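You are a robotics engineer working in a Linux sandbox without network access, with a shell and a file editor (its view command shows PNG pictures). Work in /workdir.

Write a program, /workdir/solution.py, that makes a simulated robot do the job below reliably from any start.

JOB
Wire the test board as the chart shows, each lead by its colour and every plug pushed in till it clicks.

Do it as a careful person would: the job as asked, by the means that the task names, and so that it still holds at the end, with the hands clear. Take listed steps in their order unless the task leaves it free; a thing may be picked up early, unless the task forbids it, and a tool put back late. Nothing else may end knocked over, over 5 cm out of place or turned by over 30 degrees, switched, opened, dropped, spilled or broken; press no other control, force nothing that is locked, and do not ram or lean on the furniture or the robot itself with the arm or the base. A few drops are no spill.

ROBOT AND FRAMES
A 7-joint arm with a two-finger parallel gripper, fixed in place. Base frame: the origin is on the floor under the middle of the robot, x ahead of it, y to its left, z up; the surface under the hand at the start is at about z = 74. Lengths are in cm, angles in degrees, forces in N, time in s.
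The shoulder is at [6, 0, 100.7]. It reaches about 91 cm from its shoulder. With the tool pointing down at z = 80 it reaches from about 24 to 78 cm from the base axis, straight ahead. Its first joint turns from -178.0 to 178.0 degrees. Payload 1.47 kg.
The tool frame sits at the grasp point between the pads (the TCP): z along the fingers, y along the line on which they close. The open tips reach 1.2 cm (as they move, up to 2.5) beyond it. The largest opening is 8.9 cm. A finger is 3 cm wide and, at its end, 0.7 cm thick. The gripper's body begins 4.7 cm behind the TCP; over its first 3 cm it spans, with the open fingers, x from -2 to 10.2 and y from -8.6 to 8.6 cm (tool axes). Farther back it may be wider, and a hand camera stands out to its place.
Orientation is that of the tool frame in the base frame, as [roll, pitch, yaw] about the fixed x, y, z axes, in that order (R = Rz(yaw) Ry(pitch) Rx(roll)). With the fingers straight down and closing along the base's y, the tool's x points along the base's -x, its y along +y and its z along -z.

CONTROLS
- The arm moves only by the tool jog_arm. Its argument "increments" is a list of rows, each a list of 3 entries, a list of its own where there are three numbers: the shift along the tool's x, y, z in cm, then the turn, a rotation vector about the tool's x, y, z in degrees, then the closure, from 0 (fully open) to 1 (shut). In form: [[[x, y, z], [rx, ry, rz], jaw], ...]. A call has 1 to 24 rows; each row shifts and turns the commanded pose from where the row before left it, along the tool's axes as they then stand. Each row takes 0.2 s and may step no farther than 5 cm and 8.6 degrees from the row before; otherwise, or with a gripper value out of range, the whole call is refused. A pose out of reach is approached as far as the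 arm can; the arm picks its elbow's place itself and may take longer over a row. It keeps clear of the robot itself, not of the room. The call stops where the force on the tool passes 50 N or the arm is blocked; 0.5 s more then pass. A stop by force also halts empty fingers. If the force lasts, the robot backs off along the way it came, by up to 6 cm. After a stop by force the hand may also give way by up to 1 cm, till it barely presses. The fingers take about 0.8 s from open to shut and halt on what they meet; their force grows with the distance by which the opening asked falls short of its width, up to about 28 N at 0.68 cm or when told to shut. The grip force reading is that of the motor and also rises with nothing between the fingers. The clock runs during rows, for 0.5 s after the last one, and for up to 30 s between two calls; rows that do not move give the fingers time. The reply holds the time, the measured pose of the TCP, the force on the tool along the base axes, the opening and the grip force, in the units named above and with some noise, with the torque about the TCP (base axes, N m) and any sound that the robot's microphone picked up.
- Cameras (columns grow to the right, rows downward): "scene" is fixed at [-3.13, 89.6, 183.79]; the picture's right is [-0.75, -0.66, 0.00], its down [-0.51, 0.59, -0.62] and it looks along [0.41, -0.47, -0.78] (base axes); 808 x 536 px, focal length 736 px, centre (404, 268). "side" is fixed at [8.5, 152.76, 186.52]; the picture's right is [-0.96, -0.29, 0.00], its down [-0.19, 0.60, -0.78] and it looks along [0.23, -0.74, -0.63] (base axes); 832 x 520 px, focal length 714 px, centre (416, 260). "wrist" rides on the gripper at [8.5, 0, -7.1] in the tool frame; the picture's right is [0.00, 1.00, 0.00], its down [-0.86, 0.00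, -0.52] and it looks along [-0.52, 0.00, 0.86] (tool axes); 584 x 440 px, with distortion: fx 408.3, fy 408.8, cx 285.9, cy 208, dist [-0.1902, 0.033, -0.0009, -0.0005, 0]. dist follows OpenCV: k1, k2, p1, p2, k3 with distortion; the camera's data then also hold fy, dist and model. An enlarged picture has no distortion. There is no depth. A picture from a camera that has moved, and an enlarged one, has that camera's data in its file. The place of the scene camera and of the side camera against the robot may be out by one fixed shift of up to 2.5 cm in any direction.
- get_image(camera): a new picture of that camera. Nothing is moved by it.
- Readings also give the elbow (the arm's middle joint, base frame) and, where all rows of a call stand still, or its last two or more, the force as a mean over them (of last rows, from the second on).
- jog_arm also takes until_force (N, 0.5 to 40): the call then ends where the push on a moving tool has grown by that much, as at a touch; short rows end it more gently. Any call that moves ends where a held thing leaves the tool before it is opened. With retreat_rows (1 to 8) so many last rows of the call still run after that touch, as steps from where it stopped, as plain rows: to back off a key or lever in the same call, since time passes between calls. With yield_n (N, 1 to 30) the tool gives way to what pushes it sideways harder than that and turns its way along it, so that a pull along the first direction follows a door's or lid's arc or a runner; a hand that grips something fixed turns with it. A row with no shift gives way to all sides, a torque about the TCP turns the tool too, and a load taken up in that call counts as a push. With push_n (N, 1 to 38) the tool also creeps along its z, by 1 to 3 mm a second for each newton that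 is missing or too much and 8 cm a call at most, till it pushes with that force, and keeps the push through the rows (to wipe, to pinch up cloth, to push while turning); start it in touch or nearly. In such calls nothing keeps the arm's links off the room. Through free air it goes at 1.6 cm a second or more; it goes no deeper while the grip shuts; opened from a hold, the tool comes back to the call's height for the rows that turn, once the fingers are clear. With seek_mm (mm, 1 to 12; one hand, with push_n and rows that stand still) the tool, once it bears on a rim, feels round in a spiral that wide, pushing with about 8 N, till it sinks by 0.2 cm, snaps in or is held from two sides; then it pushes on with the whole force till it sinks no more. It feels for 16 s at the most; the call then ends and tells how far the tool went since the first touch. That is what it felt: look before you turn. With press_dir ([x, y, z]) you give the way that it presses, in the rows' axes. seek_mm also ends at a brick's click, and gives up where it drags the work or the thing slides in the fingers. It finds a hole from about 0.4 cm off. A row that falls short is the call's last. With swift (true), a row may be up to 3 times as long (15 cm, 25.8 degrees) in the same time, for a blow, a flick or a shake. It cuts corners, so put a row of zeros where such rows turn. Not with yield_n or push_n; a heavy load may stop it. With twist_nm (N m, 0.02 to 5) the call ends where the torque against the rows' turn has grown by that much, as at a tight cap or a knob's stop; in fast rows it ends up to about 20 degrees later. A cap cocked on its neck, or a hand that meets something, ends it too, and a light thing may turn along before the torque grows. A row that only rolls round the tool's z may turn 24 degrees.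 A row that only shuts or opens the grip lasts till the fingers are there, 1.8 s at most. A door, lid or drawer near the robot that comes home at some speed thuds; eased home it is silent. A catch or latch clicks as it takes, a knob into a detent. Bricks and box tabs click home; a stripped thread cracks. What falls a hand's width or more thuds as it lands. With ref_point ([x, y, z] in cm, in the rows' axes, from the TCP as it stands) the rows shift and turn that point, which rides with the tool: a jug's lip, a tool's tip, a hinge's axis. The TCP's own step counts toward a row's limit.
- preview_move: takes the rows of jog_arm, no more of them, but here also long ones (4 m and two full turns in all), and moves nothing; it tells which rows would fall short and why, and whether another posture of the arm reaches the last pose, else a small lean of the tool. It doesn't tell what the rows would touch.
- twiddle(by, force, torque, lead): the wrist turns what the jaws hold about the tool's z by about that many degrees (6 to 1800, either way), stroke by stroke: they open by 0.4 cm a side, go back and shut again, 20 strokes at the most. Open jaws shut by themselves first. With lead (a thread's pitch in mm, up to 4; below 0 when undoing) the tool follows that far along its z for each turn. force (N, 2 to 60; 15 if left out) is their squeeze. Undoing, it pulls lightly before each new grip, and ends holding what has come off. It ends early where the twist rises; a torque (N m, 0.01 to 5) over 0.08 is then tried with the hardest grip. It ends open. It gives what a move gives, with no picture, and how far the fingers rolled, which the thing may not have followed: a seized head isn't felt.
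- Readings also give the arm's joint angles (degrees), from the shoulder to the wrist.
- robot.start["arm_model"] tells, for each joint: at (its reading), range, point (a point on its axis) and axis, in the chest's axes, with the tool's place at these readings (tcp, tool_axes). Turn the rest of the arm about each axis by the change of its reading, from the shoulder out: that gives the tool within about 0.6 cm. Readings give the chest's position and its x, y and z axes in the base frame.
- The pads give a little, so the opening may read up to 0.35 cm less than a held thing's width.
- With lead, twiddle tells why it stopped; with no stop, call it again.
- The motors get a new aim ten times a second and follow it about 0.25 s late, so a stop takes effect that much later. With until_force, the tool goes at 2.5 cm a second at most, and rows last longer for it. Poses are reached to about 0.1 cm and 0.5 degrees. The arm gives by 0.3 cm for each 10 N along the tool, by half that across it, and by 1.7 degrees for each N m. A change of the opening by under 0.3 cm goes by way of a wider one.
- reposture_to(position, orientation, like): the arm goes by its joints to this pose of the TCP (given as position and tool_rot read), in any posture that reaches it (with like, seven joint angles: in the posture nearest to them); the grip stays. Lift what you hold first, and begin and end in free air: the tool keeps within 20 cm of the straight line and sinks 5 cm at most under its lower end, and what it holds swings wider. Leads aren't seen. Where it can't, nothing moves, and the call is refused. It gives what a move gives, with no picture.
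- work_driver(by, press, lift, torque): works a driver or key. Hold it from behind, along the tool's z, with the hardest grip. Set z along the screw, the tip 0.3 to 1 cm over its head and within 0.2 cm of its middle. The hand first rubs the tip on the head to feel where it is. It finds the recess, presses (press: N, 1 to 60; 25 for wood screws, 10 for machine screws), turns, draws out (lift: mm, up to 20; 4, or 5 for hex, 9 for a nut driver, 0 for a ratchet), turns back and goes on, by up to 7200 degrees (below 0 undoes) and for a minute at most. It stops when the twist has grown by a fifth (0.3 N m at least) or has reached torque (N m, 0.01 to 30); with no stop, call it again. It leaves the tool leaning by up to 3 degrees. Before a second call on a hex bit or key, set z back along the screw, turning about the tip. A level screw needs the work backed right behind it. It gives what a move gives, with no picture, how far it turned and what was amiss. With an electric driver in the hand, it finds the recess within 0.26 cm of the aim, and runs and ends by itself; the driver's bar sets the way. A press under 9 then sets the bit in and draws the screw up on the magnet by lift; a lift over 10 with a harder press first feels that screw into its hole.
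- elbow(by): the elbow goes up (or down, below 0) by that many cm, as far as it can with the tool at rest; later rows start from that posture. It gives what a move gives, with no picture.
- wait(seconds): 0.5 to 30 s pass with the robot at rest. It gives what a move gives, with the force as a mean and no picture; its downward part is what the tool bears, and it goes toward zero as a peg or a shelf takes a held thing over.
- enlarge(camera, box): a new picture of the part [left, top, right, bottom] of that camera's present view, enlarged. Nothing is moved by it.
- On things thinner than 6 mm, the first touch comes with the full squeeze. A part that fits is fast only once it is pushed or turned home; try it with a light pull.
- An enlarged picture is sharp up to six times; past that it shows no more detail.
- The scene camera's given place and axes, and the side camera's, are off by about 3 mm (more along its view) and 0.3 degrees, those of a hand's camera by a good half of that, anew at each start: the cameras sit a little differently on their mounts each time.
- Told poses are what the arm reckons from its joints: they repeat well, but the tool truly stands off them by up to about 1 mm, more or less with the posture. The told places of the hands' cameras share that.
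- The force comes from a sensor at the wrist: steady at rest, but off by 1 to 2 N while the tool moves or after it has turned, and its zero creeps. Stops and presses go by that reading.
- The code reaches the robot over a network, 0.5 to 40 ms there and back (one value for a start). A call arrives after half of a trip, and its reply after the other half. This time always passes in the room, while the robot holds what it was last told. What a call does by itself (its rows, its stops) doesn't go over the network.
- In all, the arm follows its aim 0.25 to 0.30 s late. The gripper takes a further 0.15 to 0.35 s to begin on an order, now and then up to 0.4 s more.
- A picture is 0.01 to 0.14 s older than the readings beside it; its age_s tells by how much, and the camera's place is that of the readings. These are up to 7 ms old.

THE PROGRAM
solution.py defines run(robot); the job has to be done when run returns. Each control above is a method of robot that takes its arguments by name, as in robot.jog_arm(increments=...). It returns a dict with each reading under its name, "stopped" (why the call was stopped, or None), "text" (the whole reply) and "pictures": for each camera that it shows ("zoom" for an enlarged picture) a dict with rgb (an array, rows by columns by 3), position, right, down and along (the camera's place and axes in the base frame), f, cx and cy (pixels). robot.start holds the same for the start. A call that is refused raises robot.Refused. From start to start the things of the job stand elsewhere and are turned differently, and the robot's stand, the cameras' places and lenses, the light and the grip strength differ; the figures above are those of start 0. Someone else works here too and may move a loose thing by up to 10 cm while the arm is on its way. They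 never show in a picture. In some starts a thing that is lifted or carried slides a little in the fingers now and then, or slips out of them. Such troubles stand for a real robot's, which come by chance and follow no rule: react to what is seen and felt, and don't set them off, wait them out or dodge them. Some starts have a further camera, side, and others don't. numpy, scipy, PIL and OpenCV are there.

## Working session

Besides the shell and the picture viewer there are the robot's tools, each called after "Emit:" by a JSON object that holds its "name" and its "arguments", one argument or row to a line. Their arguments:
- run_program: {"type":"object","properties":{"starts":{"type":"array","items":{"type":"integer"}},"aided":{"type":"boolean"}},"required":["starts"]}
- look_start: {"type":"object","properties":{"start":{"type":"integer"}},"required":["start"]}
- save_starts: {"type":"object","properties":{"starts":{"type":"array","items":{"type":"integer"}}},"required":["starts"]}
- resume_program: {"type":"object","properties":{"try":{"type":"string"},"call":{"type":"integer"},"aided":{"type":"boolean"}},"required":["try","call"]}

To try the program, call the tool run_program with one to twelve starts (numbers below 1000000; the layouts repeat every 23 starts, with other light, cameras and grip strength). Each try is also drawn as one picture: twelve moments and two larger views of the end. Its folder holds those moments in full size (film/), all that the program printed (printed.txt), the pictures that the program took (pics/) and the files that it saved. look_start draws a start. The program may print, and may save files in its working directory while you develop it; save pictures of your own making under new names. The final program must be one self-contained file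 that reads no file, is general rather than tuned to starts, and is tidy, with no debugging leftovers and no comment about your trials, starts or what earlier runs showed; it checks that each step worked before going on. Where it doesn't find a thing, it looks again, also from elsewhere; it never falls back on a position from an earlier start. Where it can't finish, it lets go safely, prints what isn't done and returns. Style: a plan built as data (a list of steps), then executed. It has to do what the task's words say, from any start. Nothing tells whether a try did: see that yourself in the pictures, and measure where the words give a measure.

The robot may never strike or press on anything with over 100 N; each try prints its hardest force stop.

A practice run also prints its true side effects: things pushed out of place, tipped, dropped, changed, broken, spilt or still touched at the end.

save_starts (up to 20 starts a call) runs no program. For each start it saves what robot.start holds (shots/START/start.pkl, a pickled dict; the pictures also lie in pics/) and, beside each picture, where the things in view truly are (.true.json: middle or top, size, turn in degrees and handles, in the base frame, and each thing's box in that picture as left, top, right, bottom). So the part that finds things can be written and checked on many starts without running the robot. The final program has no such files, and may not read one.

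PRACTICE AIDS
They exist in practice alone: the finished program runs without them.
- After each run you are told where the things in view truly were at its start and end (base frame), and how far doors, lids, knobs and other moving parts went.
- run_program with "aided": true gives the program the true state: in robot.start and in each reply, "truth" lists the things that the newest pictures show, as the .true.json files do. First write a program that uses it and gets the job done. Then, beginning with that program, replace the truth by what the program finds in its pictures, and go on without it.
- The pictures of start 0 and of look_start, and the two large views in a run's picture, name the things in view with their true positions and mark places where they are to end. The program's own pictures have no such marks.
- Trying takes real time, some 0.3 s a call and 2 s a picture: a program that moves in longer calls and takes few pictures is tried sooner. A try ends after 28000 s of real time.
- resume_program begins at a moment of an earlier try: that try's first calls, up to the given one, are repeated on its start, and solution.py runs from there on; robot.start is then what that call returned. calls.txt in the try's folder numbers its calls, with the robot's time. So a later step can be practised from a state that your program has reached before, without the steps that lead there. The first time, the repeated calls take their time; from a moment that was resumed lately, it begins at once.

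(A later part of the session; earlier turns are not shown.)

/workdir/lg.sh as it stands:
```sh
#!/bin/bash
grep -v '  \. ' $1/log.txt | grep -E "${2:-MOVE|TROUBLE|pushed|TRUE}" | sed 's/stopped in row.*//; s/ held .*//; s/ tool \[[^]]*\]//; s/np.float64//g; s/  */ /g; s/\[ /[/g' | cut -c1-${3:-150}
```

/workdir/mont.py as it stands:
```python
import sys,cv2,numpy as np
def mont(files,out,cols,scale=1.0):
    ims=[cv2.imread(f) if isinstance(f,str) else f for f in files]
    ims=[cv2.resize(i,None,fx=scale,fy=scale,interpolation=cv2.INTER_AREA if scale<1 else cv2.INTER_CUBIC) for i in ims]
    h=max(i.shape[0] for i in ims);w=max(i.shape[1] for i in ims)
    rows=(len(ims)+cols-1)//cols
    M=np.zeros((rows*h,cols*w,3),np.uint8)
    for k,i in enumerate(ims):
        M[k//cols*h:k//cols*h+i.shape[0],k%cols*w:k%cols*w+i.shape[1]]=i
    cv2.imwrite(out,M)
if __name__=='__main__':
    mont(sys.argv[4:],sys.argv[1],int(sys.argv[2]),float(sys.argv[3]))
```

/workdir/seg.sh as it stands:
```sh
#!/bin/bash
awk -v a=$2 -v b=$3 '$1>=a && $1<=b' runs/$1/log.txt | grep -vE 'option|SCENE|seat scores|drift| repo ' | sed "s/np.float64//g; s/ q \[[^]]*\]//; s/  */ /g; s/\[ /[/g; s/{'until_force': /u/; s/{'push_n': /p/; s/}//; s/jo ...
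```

Emit:
{"name": "run_program", "arguments": {
  "starts": [28,24,25,3,7,8,10,11],
  "aided": true
}}

```text
start 28: the program crashed; ended at 1300 s after 525 calls; force stops 0; side effects: none; picture: runs/017_start28/film.png
truly, at the start (base frame, cm): yellow lead middle [40.2, 13.4, 74.3]; yellow plug middle [39.1, 33.9, 74.7], turned -93.0 degrees; yellow plug middle [41.2, -7.0, 74.7], turned -76.0 degrees; white lead middle [43.8, 21.5, 74.3]; white plug middle [44.9, 41.9, 74.7], turned -91.0 degrees; white plug middle [42.8, 1.1, 74.7], turned -99.0 degrees; red lead middle [50.3, 27.9, 74.3]; red plug middle [50.9, 48.4, 74.7], turned -92.0 degrees; red plug middle [49.6, 7.5, 74.7], turned -97.0 degrees; green lead middle [53.1, 14.7, 74.3]; green plug middle [53.7, 35.1, 74.7], turned -90.0 degrees; green plug middle [52.5, -5.8, 74.7], turned -98.0 degrees; blue lead middle [56.8, 14.5, 74.3]; blue plug middle [56.8, 35.0, 74.7], turned -105.0 degrees; blue plug middle [56.8, -6.0, 74.7], turned -82.0 degrees
truly, at the end (base frame, cm): yellow lead middle [40.2, 13.4, 74.3]; yellow plug middle [39.1, 33.9, 74.7], turned -63.0 degrees; yellow plug middle [41.2, -7.0, 74.7], turned -52.0 degrees; white lead middle [43.7, 21.5, 74.3]; white plug middle [44.9, 42.0, 74.7], turned 98.0 degrees; white plug middle [42.8, 1.0, 74.7], turned 148.0 degrees; red lead middle [49.1, 29.6, 76.5]; red plug middle [58.9, 39.9, 78.1], turned -146.0 degrees; red plug middle [58.8, 19.3, 78.1], turned 36.0 degrees; green lead middle [48.1, 4.6, 76.5]; green plug middle [58.8, 10.4, 77.9], turned -28.0 degrees; green plug middle [58.8, -1.3, 78.0], turned 138.0 degrees; blue lead middle [48.2, 28.8, 75.9]; blue plug middle [58.9, 34.0, 78.0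], turned 80.0 degrees; blue plug middle [58.8, 23.8, 78.0], turned 40.0 degrees; test board middle [64.3, 16.3, 81.5], turned -90.0 degrees
dev time cap

start 24: the program ran to its end; ended at 1045 s after 489 calls; force stops 0; side effects: none; picture: runs/017_start24/film.png
truly, at the start (base frame, cm): yellow lead middle [18.9, 47.6, 74.3]; yellow plug middle [-1.2, 44.3, 74.7], turned 18.0 degrees; yellow plug middle [38.7, 52.5, 74.7], turned 35.0 degrees; white lead middle [14.2, 48.4, 74.4]; white plug middle [-6.1, 47.6, 74.7], turned -55.0 degrees; white plug middle [34.5, 48.2, 74.7], turned 3.0 degrees; red lead middle [6.8, 51.0, 74.4]; red plug middle [-13.6, 52.4, 74.7], turned 82.0 degrees; red plug middle [27.1, 48.5, 74.9], turned -98.0 degrees; green lead middle [0.1, 56.2, 74.3]; green plug middle [-20.3, 55.2, 74.7], turned 5.0 degrees; green plug middle [20.6, 57.2, 74.7], turned -3.0 degrees; blue lead middle [16.3, 61.4, 74.3]; blue plug middle [-4.2, 62.0, 74.7], turned -18.0 degrees; blue plug middle [36.7, 60.9, 74.7], turned 8.0 degrees
truly, at the end (base frame, cm): yellow lead middle [8.9, 54.8, 76.5]; yellow plug middle [21.2, 63.7, 78.1], turned 0.0 degrees; yellow plug middle [-2.4, 63.5, 78.1], turned 1.0 degrees; white lead middle [22.1, 54.2, 76.4]; white plug middle [33.2, 63.8, 78.0], turned 174.0 degrees; white plug middle [11.1, 63.6, 78.0], turned 106.0 degrees; red lead middle [-3.1, 53.8, 76.3]; red plug middle [6.6, 63.6, 78.0], turned 14.0 degrees; red plug middle [-14.0, 63.4, 78.0], turned 158.0 degrees; green lead middle [21.8, 53.2, 75.8]; green plug middle [27.2, 63.8, 78.0], turned -175.0 degrees; green plug middle [15.6, 63.7, 78.0], turned -136.0 degrees; blue lead middle [-2.9, 52.8, 75.8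]; blue plug middle [-8.0, 63.4, 78.0], turned 154.0 degrees; blue plug middle [2.1, 63.5, 78.0], turned -163.0 degrees; pan buffer middle [-37.5, 58.7, 75.5], turned -90.0 degrees
The board is wired as the chart shows.

start 25: the program crashed; ended at 1304 s after 563 calls; force stops 0; side effects: tb blue lead a is still touched; picture: runs/017_start25/film.png
truly, at the start (base frame, cm): yellow lead middle [43.2, 11.5, 74.4]; yellow plug middle [37.2, 31.0, 74.7], turned -38.0 degrees; yellow plug middle [45.5, -8.4, 74.7], turned -51.0 degrees; white lead middle [46.4, 31.4, 74.3]; white plug middle [45.4, 51.8, 74.7], turned -72.0 degrees; white plug middle [46.0, 11.0, 74.7], turned -94.0 degrees; red lead middle [51.7, 12.2, 74.3]; red plug middle [48.4, 32.3, 74.7], turned 56.0 degrees; red plug middle [54.0, -8.0, 74.7], turned -64.0 degrees; green lead middle [43.5, 20.9, 74.4]; green plug middle [49.7, 40.3, 74.8], turned -112.0 degrees; green plug middle [38.0, 1.1, 74.7], turned -15.0 degrees; blue lead middle [51.6, 19.5, 74.4]; blue plug middle [51.8, 39.9, 74.7], turned -105.0 degrees; blue plug middle [51.8, -1.0, 74.7], turned -76.0 degrees; cool pack middle [55.2, -23.5, 74.8], turned -90.0 degrees
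truly, at the end (base frame, cm): yellow lead middle [43.9, 23.3, 76.0]; yellow plug middle [53.0, 35.3, 78.0], turned 77.0 degrees; yellow plug middle [53.0, 11.7, 77.9], turned 175.0 degrees; white lead middle [43.7, 10.6, 75.8]; white plug middle [53.0, 21.8, 78.0], turned -126.0 degrees; white plug middle [53.0, -0.3, 78.0], turned 159.0 degrees; red lead middle [43.6, 35.5, 75.7]; red plug middle [52.9, 46.9, 78.0], turned -52.0 degrees; red plug middle [53.0, 26.3, 77.9], turned 128.0 degrees; green lead middle [42.5, 11.2, 76.0]; green plug middle [53.0, 17.3, 78.0], turned 173.0 degrees; green plug middle [53.0, 5.7, 78.0], turned 26.0 degrees; blue lead middle [38.1, 17.6, 95.6]; blue plug middle [47.0, 17.3, 110.8], turned -72.0 degrees; blue plug middle [38.6, 16.1, 76.2], turned 178.0 degrees; wiring chart middle [75.5, 22.4, 97.3], turned -90.0 degrees
Starting over with the red lead: the fingers met something beside the plug
Starting over with the white lead: the fingers met something beside the plug
dev time cap

start 3: the program crashed; ended at 1302 s after 690 calls; force stops 0; side effects: tb yellow lead a on the floor; tb yellow lead b on the floor; picture: runs/017_start3/film.png
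truly, at the start (base frame, cm): yellow lead middle [43.0, 16.2, 74.3]; yellow plug middle [38.7, 36.2, 74.7], turned -100.0 degrees; yellow plug middle [45.4, -4.1, 74.7], turned 71.0 degrees; white lead middle [44.1, 28.9, 74.4]; white plug middle [45.4, 49.3, 74.7], turned 99.0 degrees; white plug middle [40.4, 8.9, 74.8], turned -108.0 degrees; red lead middle [43.2, 27.9, 74.5]; red plug middle [40.1, 47.9, 74.7], turned -55.0 degrees; red plug middle [48.3, 8.1, 74.7], turned -53.0 degrees; green lead middle [54.4, 32.8, 74.3]; green plug middle [56.7, 53.1, 74.7], turned -95.0 degrees; green plug middle [52.1, 12.4, 74.7], turned -103.0 degrees; blue lead middle [56.8, 24.7, 74.3]; blue plug middle [57.6, 45.2, 74.7], turned -109.0 degrees; blue plug middle [56.0, 4.3, 74.7], turned -83.0 degrees; test board middle [65.4, 25.8, 81.5], turned -90.0 degrees
truly, at the end (base frame, cm): yellow lead middle [20.8, -12.6, 4.0]; yellow plug middle [29.0, -7.2, 0.7], turned -38.0 degrees; yellow plug middle [26.4, -3.2, 1.7], turned 174.0 degrees; white lead middle [50.3, 13.7, 76.5]; white plug middle [59.9, 24.3, 78.0], turned 123.0 degrees; white plug middle [59.7, 2.2, 78.0], turned 102.0 degrees; red lead middle [50.3, 39.0, 76.3]; red plug middle [60.1, 49.4, 78.0], turned -67.0 degrees; red plug middle [59.9, 28.9, 78.0], turned 103.0 degrees; green lead middle [49.3, 14.6, 75.9]; green plug middle [59.9, 19.9, 78.0], turned -75.0 degrees; green plug middle [59.8, 8.2, 78.0], turned 109.0 degrees; blue lead middle [49.4, 38.6, 75.9]; blue plug middle [60.0, 33.3, 78.0], turned -79.0 degrees; blue plug middle [60.1, 43.5, 78.0], turned -114.0 degrees; test board middle [65.4, 25.8, 81.5], turned -90.0 degrees
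truly, parts that move: white mailer left inner wall turns from 90 (shut) to 0 (open) degrees: -0 at the start, -0 to -0 on the way, -0 at the end
Starting over with the white lead: the lead caught on something
Starting over with the yellow lead: the yellow plug is not where it was seen
Starting over with the yellow lead: the yellow plug is not where it was seen
Starting over with the yellow lead: the lead caught on something
dev time cap

start 7: the program ran to its end; ended at 815 s after 408 calls; force stops 0; side effects: none; picture: runs/017_start7/film.png
truly, at the start (base frame, cm): yellow lead middle [46.0, 16.7, 74.3]; yellow plug middle [45.9, 37.2, 74.7], turned -95.0 degrees; yellow plug middle [46.1, -3.8, 74.7], turned -78.0 degrees; white lead middle [50.0, 19.0, 74.3]; white plug middle [50.4, 39.4, 74.7], turned -89.0 degrees; white plug middle [49.5, -1.5, 74.7], turned -97.0 degrees; red lead middle [53.4, 2.0, 74.4]; red plug middle [52.2, 22.3, 74.7], turned 7.0 degrees; red plug middle [56.1, -18.2, 74.7], turned 158.0 degrees; green lead middle [54.5, 5.8, 74.3]; green plug middle [57.8, 26.0, 74.7], turned -108.0 degrees; green plug middle [51.5, -14.3, 74.7], turned -111.0 degrees; blue lead middle [60.4, 12.3, 74.3]; blue plug middle [60.6, 32.8, 74.7], turned -107.0 degrees; blue plug middle [60.1, -8.1, 74.7], turned -81.0 degrees; test board middle [69.1, 14.8, 81.5], turned -90.0 degrees
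truly, at the end (base frame, cm): yellow lead middle [54.4, 15.0, 76.3]; yellow plug middle [63.6, 26.8, 78.0], turned -110.0 degrees; yellow plug middle [63.5, 3.3, 78.0], turned 85.0 degrees; white lead middle [54.2, 2.7, 76.1]; white plug middle [63.5, -8.7, 78.0], turned -162.0 degrees; white plug middle [63.6, 13.3, 78.0], turned 50.0 degrees; red lead middle [53.9, 28.4, 76.2]; red plug middle [63.6, 17.9, 78.0], turned -132.0 degrees; red plug middle [63.7, 38.5, 78.0], turned 94.0 degrees; green lead middle [53.0, 3.5, 76.2]; green plug middle [63.5, -2.8, 78.1], turned 167.0 degrees; green plug middle [63.5, 8.9, 78.1], turned 11.0 degrees; blue lead middle [53.3, 26.0, 75.8]; blue plug middle [63.7, 32.5, 78.0], turned -72.0 degrees; blue plug middle [63.6, 22.3, 78.0], turned -100.0 degrees; pan buffer middle [58.7, 57.5, 75.5], turned 180.0 degrees
The board is wired as the chart shows.

start 8: the program ran to its end; ended at 906 s after 435 calls; force stops 0; side effects: none; picture: runs/017_start8/film.png
truly, at the start (base frame, cm): yellow lead middle [43.8, 15.1, 74.3]; yellow plug middle [42.9, 35.6, 74.7], turned -73.0 degrees; yellow plug middle [44.6, -5.3, 74.7], turned -58.0 degrees; white lead middle [44.4, 32.0, 74.3]; white plug middle [42.6, 52.4, 74.7], turned -96.0 degrees; white plug middle [45.4, 11.6, 74.7], turned -110.0 degrees; red lead middle [49.9, 17.1, 74.3]; red plug middle [49.6, 37.5, 74.7], turned -90.0 degrees; red plug middle [50.2, -3.4, 74.7], turned -94.0 degrees; green lead middle [55.0, 39.6, 74.3]; green plug middle [56.0, 60.1, 74.7], turned -91.0 degrees; green plug middle [54.1, 19.2, 74.7], turned -99.0 degrees; blue lead middle [56.1, 28.4, 74.3]; blue plug middle [56.8, 48.8, 74.7], turned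 -108.0 degrees; blue plug middle [55.5, 7.9, 74.7], turned -83.0 degrees
truly, at the end (base frame, cm): yellow lead middle [49.5, 29.6, 76.8]; yellow plug middle [58.2, 17.2, 78.1], turned 176.0 degrees; yellow plug middle [59.1, 40.8, 78.0], turned 20.0 degrees; white lead middle [48.7, 16.5, 76.6]; white plug middle [58.6, 27.3, 78.0], turned -121.0 degrees; white plug middle [57.8, 5.2, 78.0], turned 23.0 degrees; red lead middle [49.5, 42.6, 76.2]; red plug middle [58.8, 31.8, 78.0], turned -102.0 degrees; red plug middle [59.6, 52.4, 78.0], turned 82.0 degrees; green lead middle [47.7, 17.2, 76.0]; green plug middle [58.5, 22.8, 78.0], turned -64.0 degrees; green plug middle [58.0, 11.2, 77.9], turned 122.0 degrees; blue lead middle [48.6, 41.8, 75.7]; blue plug middle [58.9, 36.3, 78.0], turned -62.0 degrees; blue plug middle [59.3, 46.4, 78.0], turned 102.0 degrees; pan buffer middle [53.7, 72.5, 75.5], turned 180.0 degrees
The board is wired as the chart shows.

start 10: the program ran to its end; ended at 1047 s after 491 calls; force stops 0; side effects: none; picture: runs/017_start10/film.png
truly, at the start (base frame, cm): yellow lead middle [54.4, 2.2, 74.3]; yellow plug middle [51.2, 22.3, 74.7], turned -78.0 degrees; yellow plug middle [58.4, -17.8, 74.7], turned -60.0 degrees; white lead middle [60.4, 26.3, 74.4]; white plug middle [65.8, 46.1, 74.7], turned -112.0 degrees; white plug middle [55.6, 6.4, 74.7], turned -106.0 degrees; red lead middle [55.6, 4.7, 74.5]; red plug middle [57.9, 25.0, 74.7], turned -58.0 degrees; red plug middle [51.9, -15.4, 74.7], turned -105.0 degrees; green lead middle [63.0, 12.0, 74.3]; green plug middle [63.4, 32.5, 74.7], turned -77.0 degrees; green plug middle [62.9, -8.5, 74.7], turned -102.0 degrees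; blue lead middle [66.7, 12.4, 74.3]; blue plug middle [66.9, 32.9, 74.7], turned -107.0 degrees; blue plug middle [66.5, -8.1, 74.7], turned -82.0 degrees; white mailer left inner wall middle [61.5, -44.2, 74.1], turned to -0.0 degrees (shut 90.0, open 0.0)
truly, at the end (base frame, cm): yellow lead middle [59.8, 11.9, 76.9]; yellow plug middle [68.8, -0.3, 78.1], turned -140.0 degrees; yellow plug middle [69.3, 23.3, 78.1], turned 51.0 degrees; white lead middle [59.3, -1.2, 76.4]; white plug middle [69.0, 9.7, 78.0], turned -177.0 degrees; white plug middle [68.6, -12.3, 78.0], turned 82.0 degrees; red lead middle [59.6, 25.2, 76.3]; red plug middle [69.1, 14.2, 78.0], turned 89.0 degrees; red plug middle [69.5, 34.8, 78.0], turned 60.0 degrees; green lead middle [58.3, -0.5, 75.8]; green plug middle [68.9, 5.3, 78.0], turned -58.0 degrees; green plug middle [68.7, -6.4, 78.0], turned 157.0 degrees; blue lead middle [58.7, 23.6, 75.8]; blue plug middle [69.4, 28.9, 78.0], turned -81.0 degrees; blue plug middle [69.2, 18.7, 78.0], turned 173.0 degrees; pan buffer middle [63.7, 57.5, 75.5], turned 180.0 degrees
truly, parts that move: white mailer left inner wall turns from 90 (shut) to 0 (open) degrees: -0 at the start, -0 to -0 on the way, -0 at the end
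Starting over with the white lead: the white plug is not where it was seen
Starting over with the white lead: the white plug is not where it was seen
Starting over with the white lead: the white plug is not where it was seen
The board is wired as the chart shows.

start 11: the program ran to its end; ended at 854 s after 391 calls; force stops 0; side effects: none; picture: runs/017_start11/film.png
truly, at the start (base frame, cm): yellow lead middle [43.9, 6.9, 74.4]; yellow plug middle [40.8, 27.1, 74.7], turned 140.0 degrees; yellow plug middle [47.1, -13.3, 74.7], turned 19.0 degrees; white lead middle [44.3, 18.7, 74.3]; white plug middle [43.5, 39.1, 74.7], turned -86.0 degrees; white plug middle [44.3, -1.6, 74.7], turned 180.0 degrees; red lead middle [49.5, 19.5, 74.3]; red plug middle [50.0, 40.0, 74.7], turned -92.0 degrees; red plug middle [49.1, -1.0, 74.7], turned -96.0 degrees; green lead middle [53.1, 31.5, 74.3]; green plug middle [54.3, 51.9, 74.7], turned -91.0 degrees; green plug middle [51.8, 11.0, 74.7], turned -99.0 degrees; blue lead middle [55.2, 22.9, 74.3]; blue plug middle [55.4, 43.3, 74.7], turned -107.0 degrees; blue plug middle [55.0, 2.4, 74.7], turned -81.0 degrees; test board middle [64.3, 19.6, 81.5], turned -89.0 degrees
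truly, at the end (base frame, cm): yellow lead middle [49.6, 19.5, 76.4]; yellow plug middle [59.0, 7.9, 78.0], turned 108.0 degrees; yellow plug middle [58.6, 31.4, 78.0], turned 74.0 degrees; white lead middle [49.5, 7.0, 76.6]; white plug middle [59.2, -4.1, 78.1], turned 149.0 degrees; white plug middle [58.8, 18.0, 78.1], turned 32.0 degrees; red lead middle [48.8, 32.7, 76.2]; red plug middle [58.7, 22.5, 78.0], turned -78.0 degrees; red plug middle [58.4, 43.1, 78.0], turned 88.0 degrees; green lead middle [48.5, 7.0, 75.8]; green plug middle [58.9, 13.5, 78.0], turned -169.0 degrees; green plug middle [59.1, 1.8, 78.0], turned 128.0 degrees; blue lead middle [48.1, 30.6, 75.8]; blue plug middle [58.6, 26.9, 78.0], turned -13.0 degrees; blue plug middle [58.5, 37.1, 78.0], turned 97.0 degrees; pan buffer middle [53.7, 67.5, 75.5], turned 180.0 degrees
Starting over with the yellow lead: the fingers met something beside the plug
The board is wired as the chart shows.
```

```bash
cd /workdir; L() { ./lg.sh runs/017_start$1 "MOVE|TROUBLE|SNAG" 110 | cut -d' ' -f1,2,4- | sed 's/ o 2\.[18]//; s/slide -\?0.0 //; s/ roll -\?0$//; s/ 46\. *\]/]/'; }; L 28; echo; L 3 | head -40
```

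```text
22 t44 green [-7.55 -22.14 0.7 ] DOOR None cost 0.04 lean 20
51 t99 green [-7. 15.87 0.7 ] E None cost 0.60 lean 20
81 t158 blue [-3.34 18.52 0.7 ] None None cost 4.47 o 0.0 lean 0 roll -35
101 t202 blue [-5.92 18.53 0.7 ] READER [-7.5 -10.4] cost 0.77 lean 12 roll -7
140 t303 blue [-15.5 -7.94 0.71] None None cost 3.90 lean 3 roll 13
166 t350 blue [-14.15 -10.41 0.7 ] B None cost 0.39 lean 20
207 t466 blue [-13.27 -12.05 0.71] B None cost 0.39 lean 20
248 t574 blue [-12.55 -13.02 0.71] B None cost 0.74 lean 12
289 t689 blue [-12.58 -13.11 0.7 ] B None cost 0.63 lean 28
330 t806 blue [-12.6 -12.99 0.71] B None cost 3.25 slide 2.5 lean 12 roll 7
372 t930 blue [-12.74 -13.16 0.71] B None cost 2.78 lean 28
413 t1047 blue [-12.62 -13.06 0.71] B None cost 3.50 lean 12 roll -7
449 t1127 red [-9.2 31.95 0.7 ] SCALE [-7.5 -10.4] cost 0.03 lean 20
489 t1230 red [-15.69 -3.41 0.69] C None cost 3.09 lean 12
519 t1286 yellow [-21.03 17.35 0.69] A None cost 0.04 lean 20

22 t34 blue [-5.23 -21.5 0.7 ] None None cost 3.68 o 0.0 lean 0 roll 35
42 t83 green [-9.31 -13.4 0.7 ] DOOR [-7.5 10.4] cost 1.46 lean 12 roll 7
80 t178 green [-16.94 3.18 1. ] E None cost 2.92 slide -2.5 lean 13
111 t236 blue [-10.56 -20.82 0.7 ] READER [-7.5 -10.4] cost 1.54 lean 12 roll -7
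149 t336 blue [-17.14 -3.79 1.29] B None cost 1.79 lean 15 roll 13
179 t397 white [-20.82 -17.08 0.71] LAMP [-10. 4.4] cost 0.03 lean 20
217 t500 white [-18.74 0.04 0.7 ] D None cost 2.44 slide 4.0 lean 28
233 t535
235 t539 the lead caught on something
252 t566 white [-4.49 -0.73 0.69] D None cost 0.03 lean 20
281 t623 red [-21.6 22.16 0.7 ] SCALE [-12.5 -4.4] cost 0.03 lean 20
320 t727 red [-20.73 1.44 0.7 ] C None cost 0.50 lean 12 roll 7
350 t781 yellow [-15.98 -28.36 0.7 ] A [-12.5 -22.] cost 0.03 lean 20
363 t821
413 t906 yellow [-26.04 -29.68 0.7 ] A [-12.5 -22.] cost 0.03 lean 20
417 t916 the yellow plug is not where it was seen
435 t941 yellow [-25.99 -29.69 0.7 ] A [-12.5 -22.] cost 2.53 lean 20
439 t952 the yellow plug is not where it was seen
457 t976 yellow [-26.03 -29.69 0.7 ] None [-12.5 -22.] cost 3.11 lean 15
468 t998 the lead caught on something
```

```bash
cd /workdir && ./seg.sh 017_start28 174 196 130; ./lg.sh runs/017_start28 "pushed|touch" 60 | sed -n '7,34p' | cut -d' ' -f1,3- | tr '\n' ';'; echo; ./seg.sh 017_start3 358 380 110;  ./seg.sh 017_start3 463 472 110
```

```text
174 t367 TRUE in hand blue [0.06 0.07 -0.07] 83 [1.4, 1.4, 5.0] o 1.4
175 t370 . 13 u6.0 [-15.16 -7.28 8.69] F [0.0, -0.1, -0.1] o 1.4 
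176 t376 . 24 u6.0 [-9.85 1.58 8.68] F [-0.1, 0.3, 0.0] o 1.4 
177 t380 . 16 u6.0 [-6.21 7.53 8.73] F [0.0, 0.5, 0.1] o 1.4 
178 t381 . 5 u6.0 [-5.7 7.43 6.44] F [0.0, -0.3, 0.0] o 1.4 
179 t381 TRUE in hand blue [0.08 -0.04 -0.03] 83 [1.4, 1.4, 5.0] o 1.4
180 t382 . 3 u6.0 [-4.47 7.43 6.06] F [-0.2, 0.1, -0.3] o 1.4 
181 t384 . 9 u4.0 [-3.67 7.45 6.22] F [0.1, -1.3, 1.4] o 1.4 sr 6 F
181 t384 touch [-0.96 -0.05 0.08]
182 t401 . 3 p17.0 [-2.97 7.14 6.39] F [-9.0, 0.2, -1.3] o 1.4 
182 t401 pushed [-0.26 -0.36 0.25] [] roll -0
183 t403 . 6 [-3.87 7.06 6.89] F [0.3, 0.0, -0.1] o 1.4 
184 t405 . 4 u6.0 [-5.69 7.53 6.39] F [0.0, -0.2, -0.5] o 1.4 
185 t405 TRUE in hand blue [0.08 -0.05 -0.08] 83 [1.4, 1.4, 5.0] o 1.4
186 t406 . 3 u6.0 [-4.43 7.52 6.41] F [-0.2, -0.1, 0.0] o 1.4 
187 t408 . 9 u4.0 [-3.51 7.45 6.32] F [0.6, -1.0, -2.4] o 1.4 sr 8 F
187 t408 touch [-0.8 -0.05 0.18]
188 t425 . 3 p21.0 [-3.1 7.25 6.28] F [-10.4, -2.9, 7.6] o 1.4 
188 t425 pushed [-0.39 -0.25 0.14] [] roll -0
189 t427 . 6 [-4.29 7.21 5.74] F [-0.1, 0.0, 0.0] o 1.4 
190 t433 . 24 u6.0 [-9.53 -2.69 5.78] F [0.0, -0.5, -0.4] o 1.4 
191 t438 . 20 u6.0 [-13.86 -10.87 5.9 ] F [0.2, -0.2, -0.5] o 1.4 
192 t440 . 8 u3.0 [-13.89 -10.9 2.9 ] F [0.1, 0.1, 0.2] o 1.4 
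193 t441 . 1 [-13.9 -10.91 2.9 ] F [0.0, -0.1, 0.0] o 2.48 
194 t444 . 8 u4.0 [-14.42 -9.74 6.24] F [0.0, -0.1, -0.3] o 2.48 
195 t449 . 24 u4.0 [-14.4 -9.77 18.01] F [0.0, -0.1, 0.2] o 2.48 
196 t450 . 2 u4.0 [-14.36 -9.85 19.01] F [0.0, 0.0, 0.0] o 2.48 
181 touch [-0.96 -0.05 0.08];182 pushed [-0.26 -0.36 0.25] [] roll -0;187 touch [-0.8 -0.05 0.18];188 pushed [-0.39 -0.25 0.14] [] roll -0;222 touch [-0.8 -0. -0.01];223 pushed [-0.19 -0. 0.37] [] roll -0;228 touch [-0.81 -0.03 0.18];229 pushed [-0.26 0.04 0.24] [] roll -0;263 touch [-0.91 -0.03 0.02];264 pushed [-0.37 -0.17 -0.02] [] roll -0;269 touch [-0.74 -0.06 0.1 ];270 pushed [-0.32 -0.26 0.1 ] [] roll -0;304 touch [-0.86 -0.04 0.11];305 pushed [-0.08 -0.11 0.45] [] roll -0;310 touch [-0.69 -0.05 0.21];311 pushed [-0.27 -0.27 0.12] [] roll -0;346 touch [-0.65 0.03 0.06];347 pushed [-0.32 -0.22 0.14] [] roll -0;352 touch [-0.68 -0.03 0.19];353 pushed [-0.23 -0.27 0.5 ] [] roll -0;387 touch [-0.67 -0.04 0.05];388 pushed [-0.17 -0.06 0.22] [] roll -0;393 touch [-0.52 -0.11 0.27];394 pushed [-0.25 -0.32 0.36] [] roll -0;428 touch [-0.81 -0.09 0.05];429 pushed [0.18 -0.15 0.52] [] roll -0;434 touch [-0.76 -0.05 0.1 ];435 pushed [0.21 -0.04 0.28] ['snap'] roll -0;
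358 t801 TRUE in hand yellow [-0.17 -0.07 -0.02] 90 [1.4, 1.4, 5.0] o 1.4
359 t804 . 13 u6.0 [-16.16 -25.43 8.81] F [-0.1, -0.4, -0.7] o 1.4 
360 t810 . 24 u6.0 [-17.35 -26.66 14.65] F [-0.3, 0.1, 0.4] o 1.4 
361 t815 . 24 u6.0 [-15.75 -25.63 26.54] F [0.0, 0.0, -0.3] o 1.4 
362 t820 . 24 u6.0 [-14.53 -25.01 35.36] F [-1.2, 0.3, -5.2] o 1.4 sr 21 F
363 t821 . 5 u6.0 [-15.09 -24.78 33.05] F [0.2, -0.1, -0.2] o 1.4 
363 t821 SNAG
364 t826 . 9 u6.0 [-14.77 -25.19 33.04] F [0.1, -0.1, -0.9] o 1.4 
365 t832 . 24 u3.0 [-14.75 -25.19 23.53] F [0.1, 0.1, 0.0] o 1.4 
366 t837 . 24 u3.0 [-14.87 -25.25 14.02] F [-0.3, -0.2, -0.3] o 1.4 
367 t842 . 24 u3.0 [-14.9 -25.29 4.55] F [0.0, 0.1, -0.2] o 1.4 
368 t844 . 4 u3.0 [-14.95 -25.33 2.91] F [0.1, -0.2, 0.4] o 1.4 
369 t845 . 1 [-14.96 -25.31 2.91] F [-0.4, -0.2, -0.2] o 2.52 
370 t847 . 7 u4.0 [-15.37 -26.48 6.2 ] F [-0.1, 0.1, -0.1] o 2.52 
371 t852 . 24 u4.0 [-15.35 -26.47 17.98] F [-0.1, 0.1, -0.1] o 2.52 
372 t853 . 2 u4.0 [-15.35 -26.48 19.02] F [0.2, -0.1, -0.2] o 2.52 
373 t854 . 1 [-15.35 -26.47 19.01] F [0.2, 0.1, 0.1] o 0.0 
463 t990 . 9 u3.0 [-25.31 -28.92 2.8 ] F [0.0, -0.2, -0.4] o 2.8 
464 t991 . 1 [-25.3 -28.9 2.81] F [0.3, 0.2, 0.1] o 1.93 
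465 t991 TRUE in hand yellow [0.63 -0.04 0.76] 179 [1.4, 1.4, 5.0] o 1.93
466 t993 . 7 u6.0 [-26.53 -30.49 5.08] F [-0.2, -0.1, -0.2] o 1.93 
467 t996 . 20 u6.0 [-23.87 -30.64 4.96] F [-2.8, 0.9, 0.4] o 1.88 sr 9 F
468 t998 . 5 u6.0 [-26.11 -29.98 5.45] F [-0.1, 0.1, -0.2] o 1.88 
468 t998 TROUBLE the lead caught on something
469 t999 . 1 u4.0 [-26.11 -30. 5.45] F [0.1, 0.0, -0.3] o 1.88 
470 t1001 . 8 u3.0 [-26.1 -30.01 2.78] F [-0.8, 0.0, 1.0] o 1.88 sr 8 F
471 t1003 . 1 [-26.1 -30.01 2.78] F [-0.3, -0.1, 0.3] o 2.45 thud, thud 
472 t1005 . 7 u4.0 [-25.52 -29.19 6.2 ] F [-0.1, 0.1, 0.0] o 2.45 
```

```bash
cd /workdir && R=runs/017_start28; ls $R/fit_1[6-9]* $R/fit_4[23]* | tr '\n' ' '; python3 mont.py v/a.png 4 0.5 $(ls $R/fit_1[7-9]*) ; R=runs/017_start3; ls $R/scene_3[5-9]* $R/scene_4[0-8]* | tr '\n' ' ';  python3 mont.py v/b.png 2 0.75 runs/017_start28/scene_166.jpg  $R/scene_350.jpg $R/scene_413.jpg $R/scene_457.jpg
```

```text
runs/017_start28/fit_170_near.jpg runs/017_start28/fit_174_hand.jpg runs/017_start28/fit_179_hand.jpg runs/017_start28/fit_185_hand.jpg runs/017_start28/fit_421_hand.jpg runs/017_start28/fit_426_hand.jpg runs/017_start28/fit_432_hand.jpg runs/017_start3/scene_350.jpg runs/017_start3/scene_383.jpg runs/017_start3/scene_398.jpg runs/017_start3/scene_413.jpg runs/017_start3/scene_435.jpg runs/017_start3/scene_457.jpg runs/017_start3/scene_489.jpg 
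```

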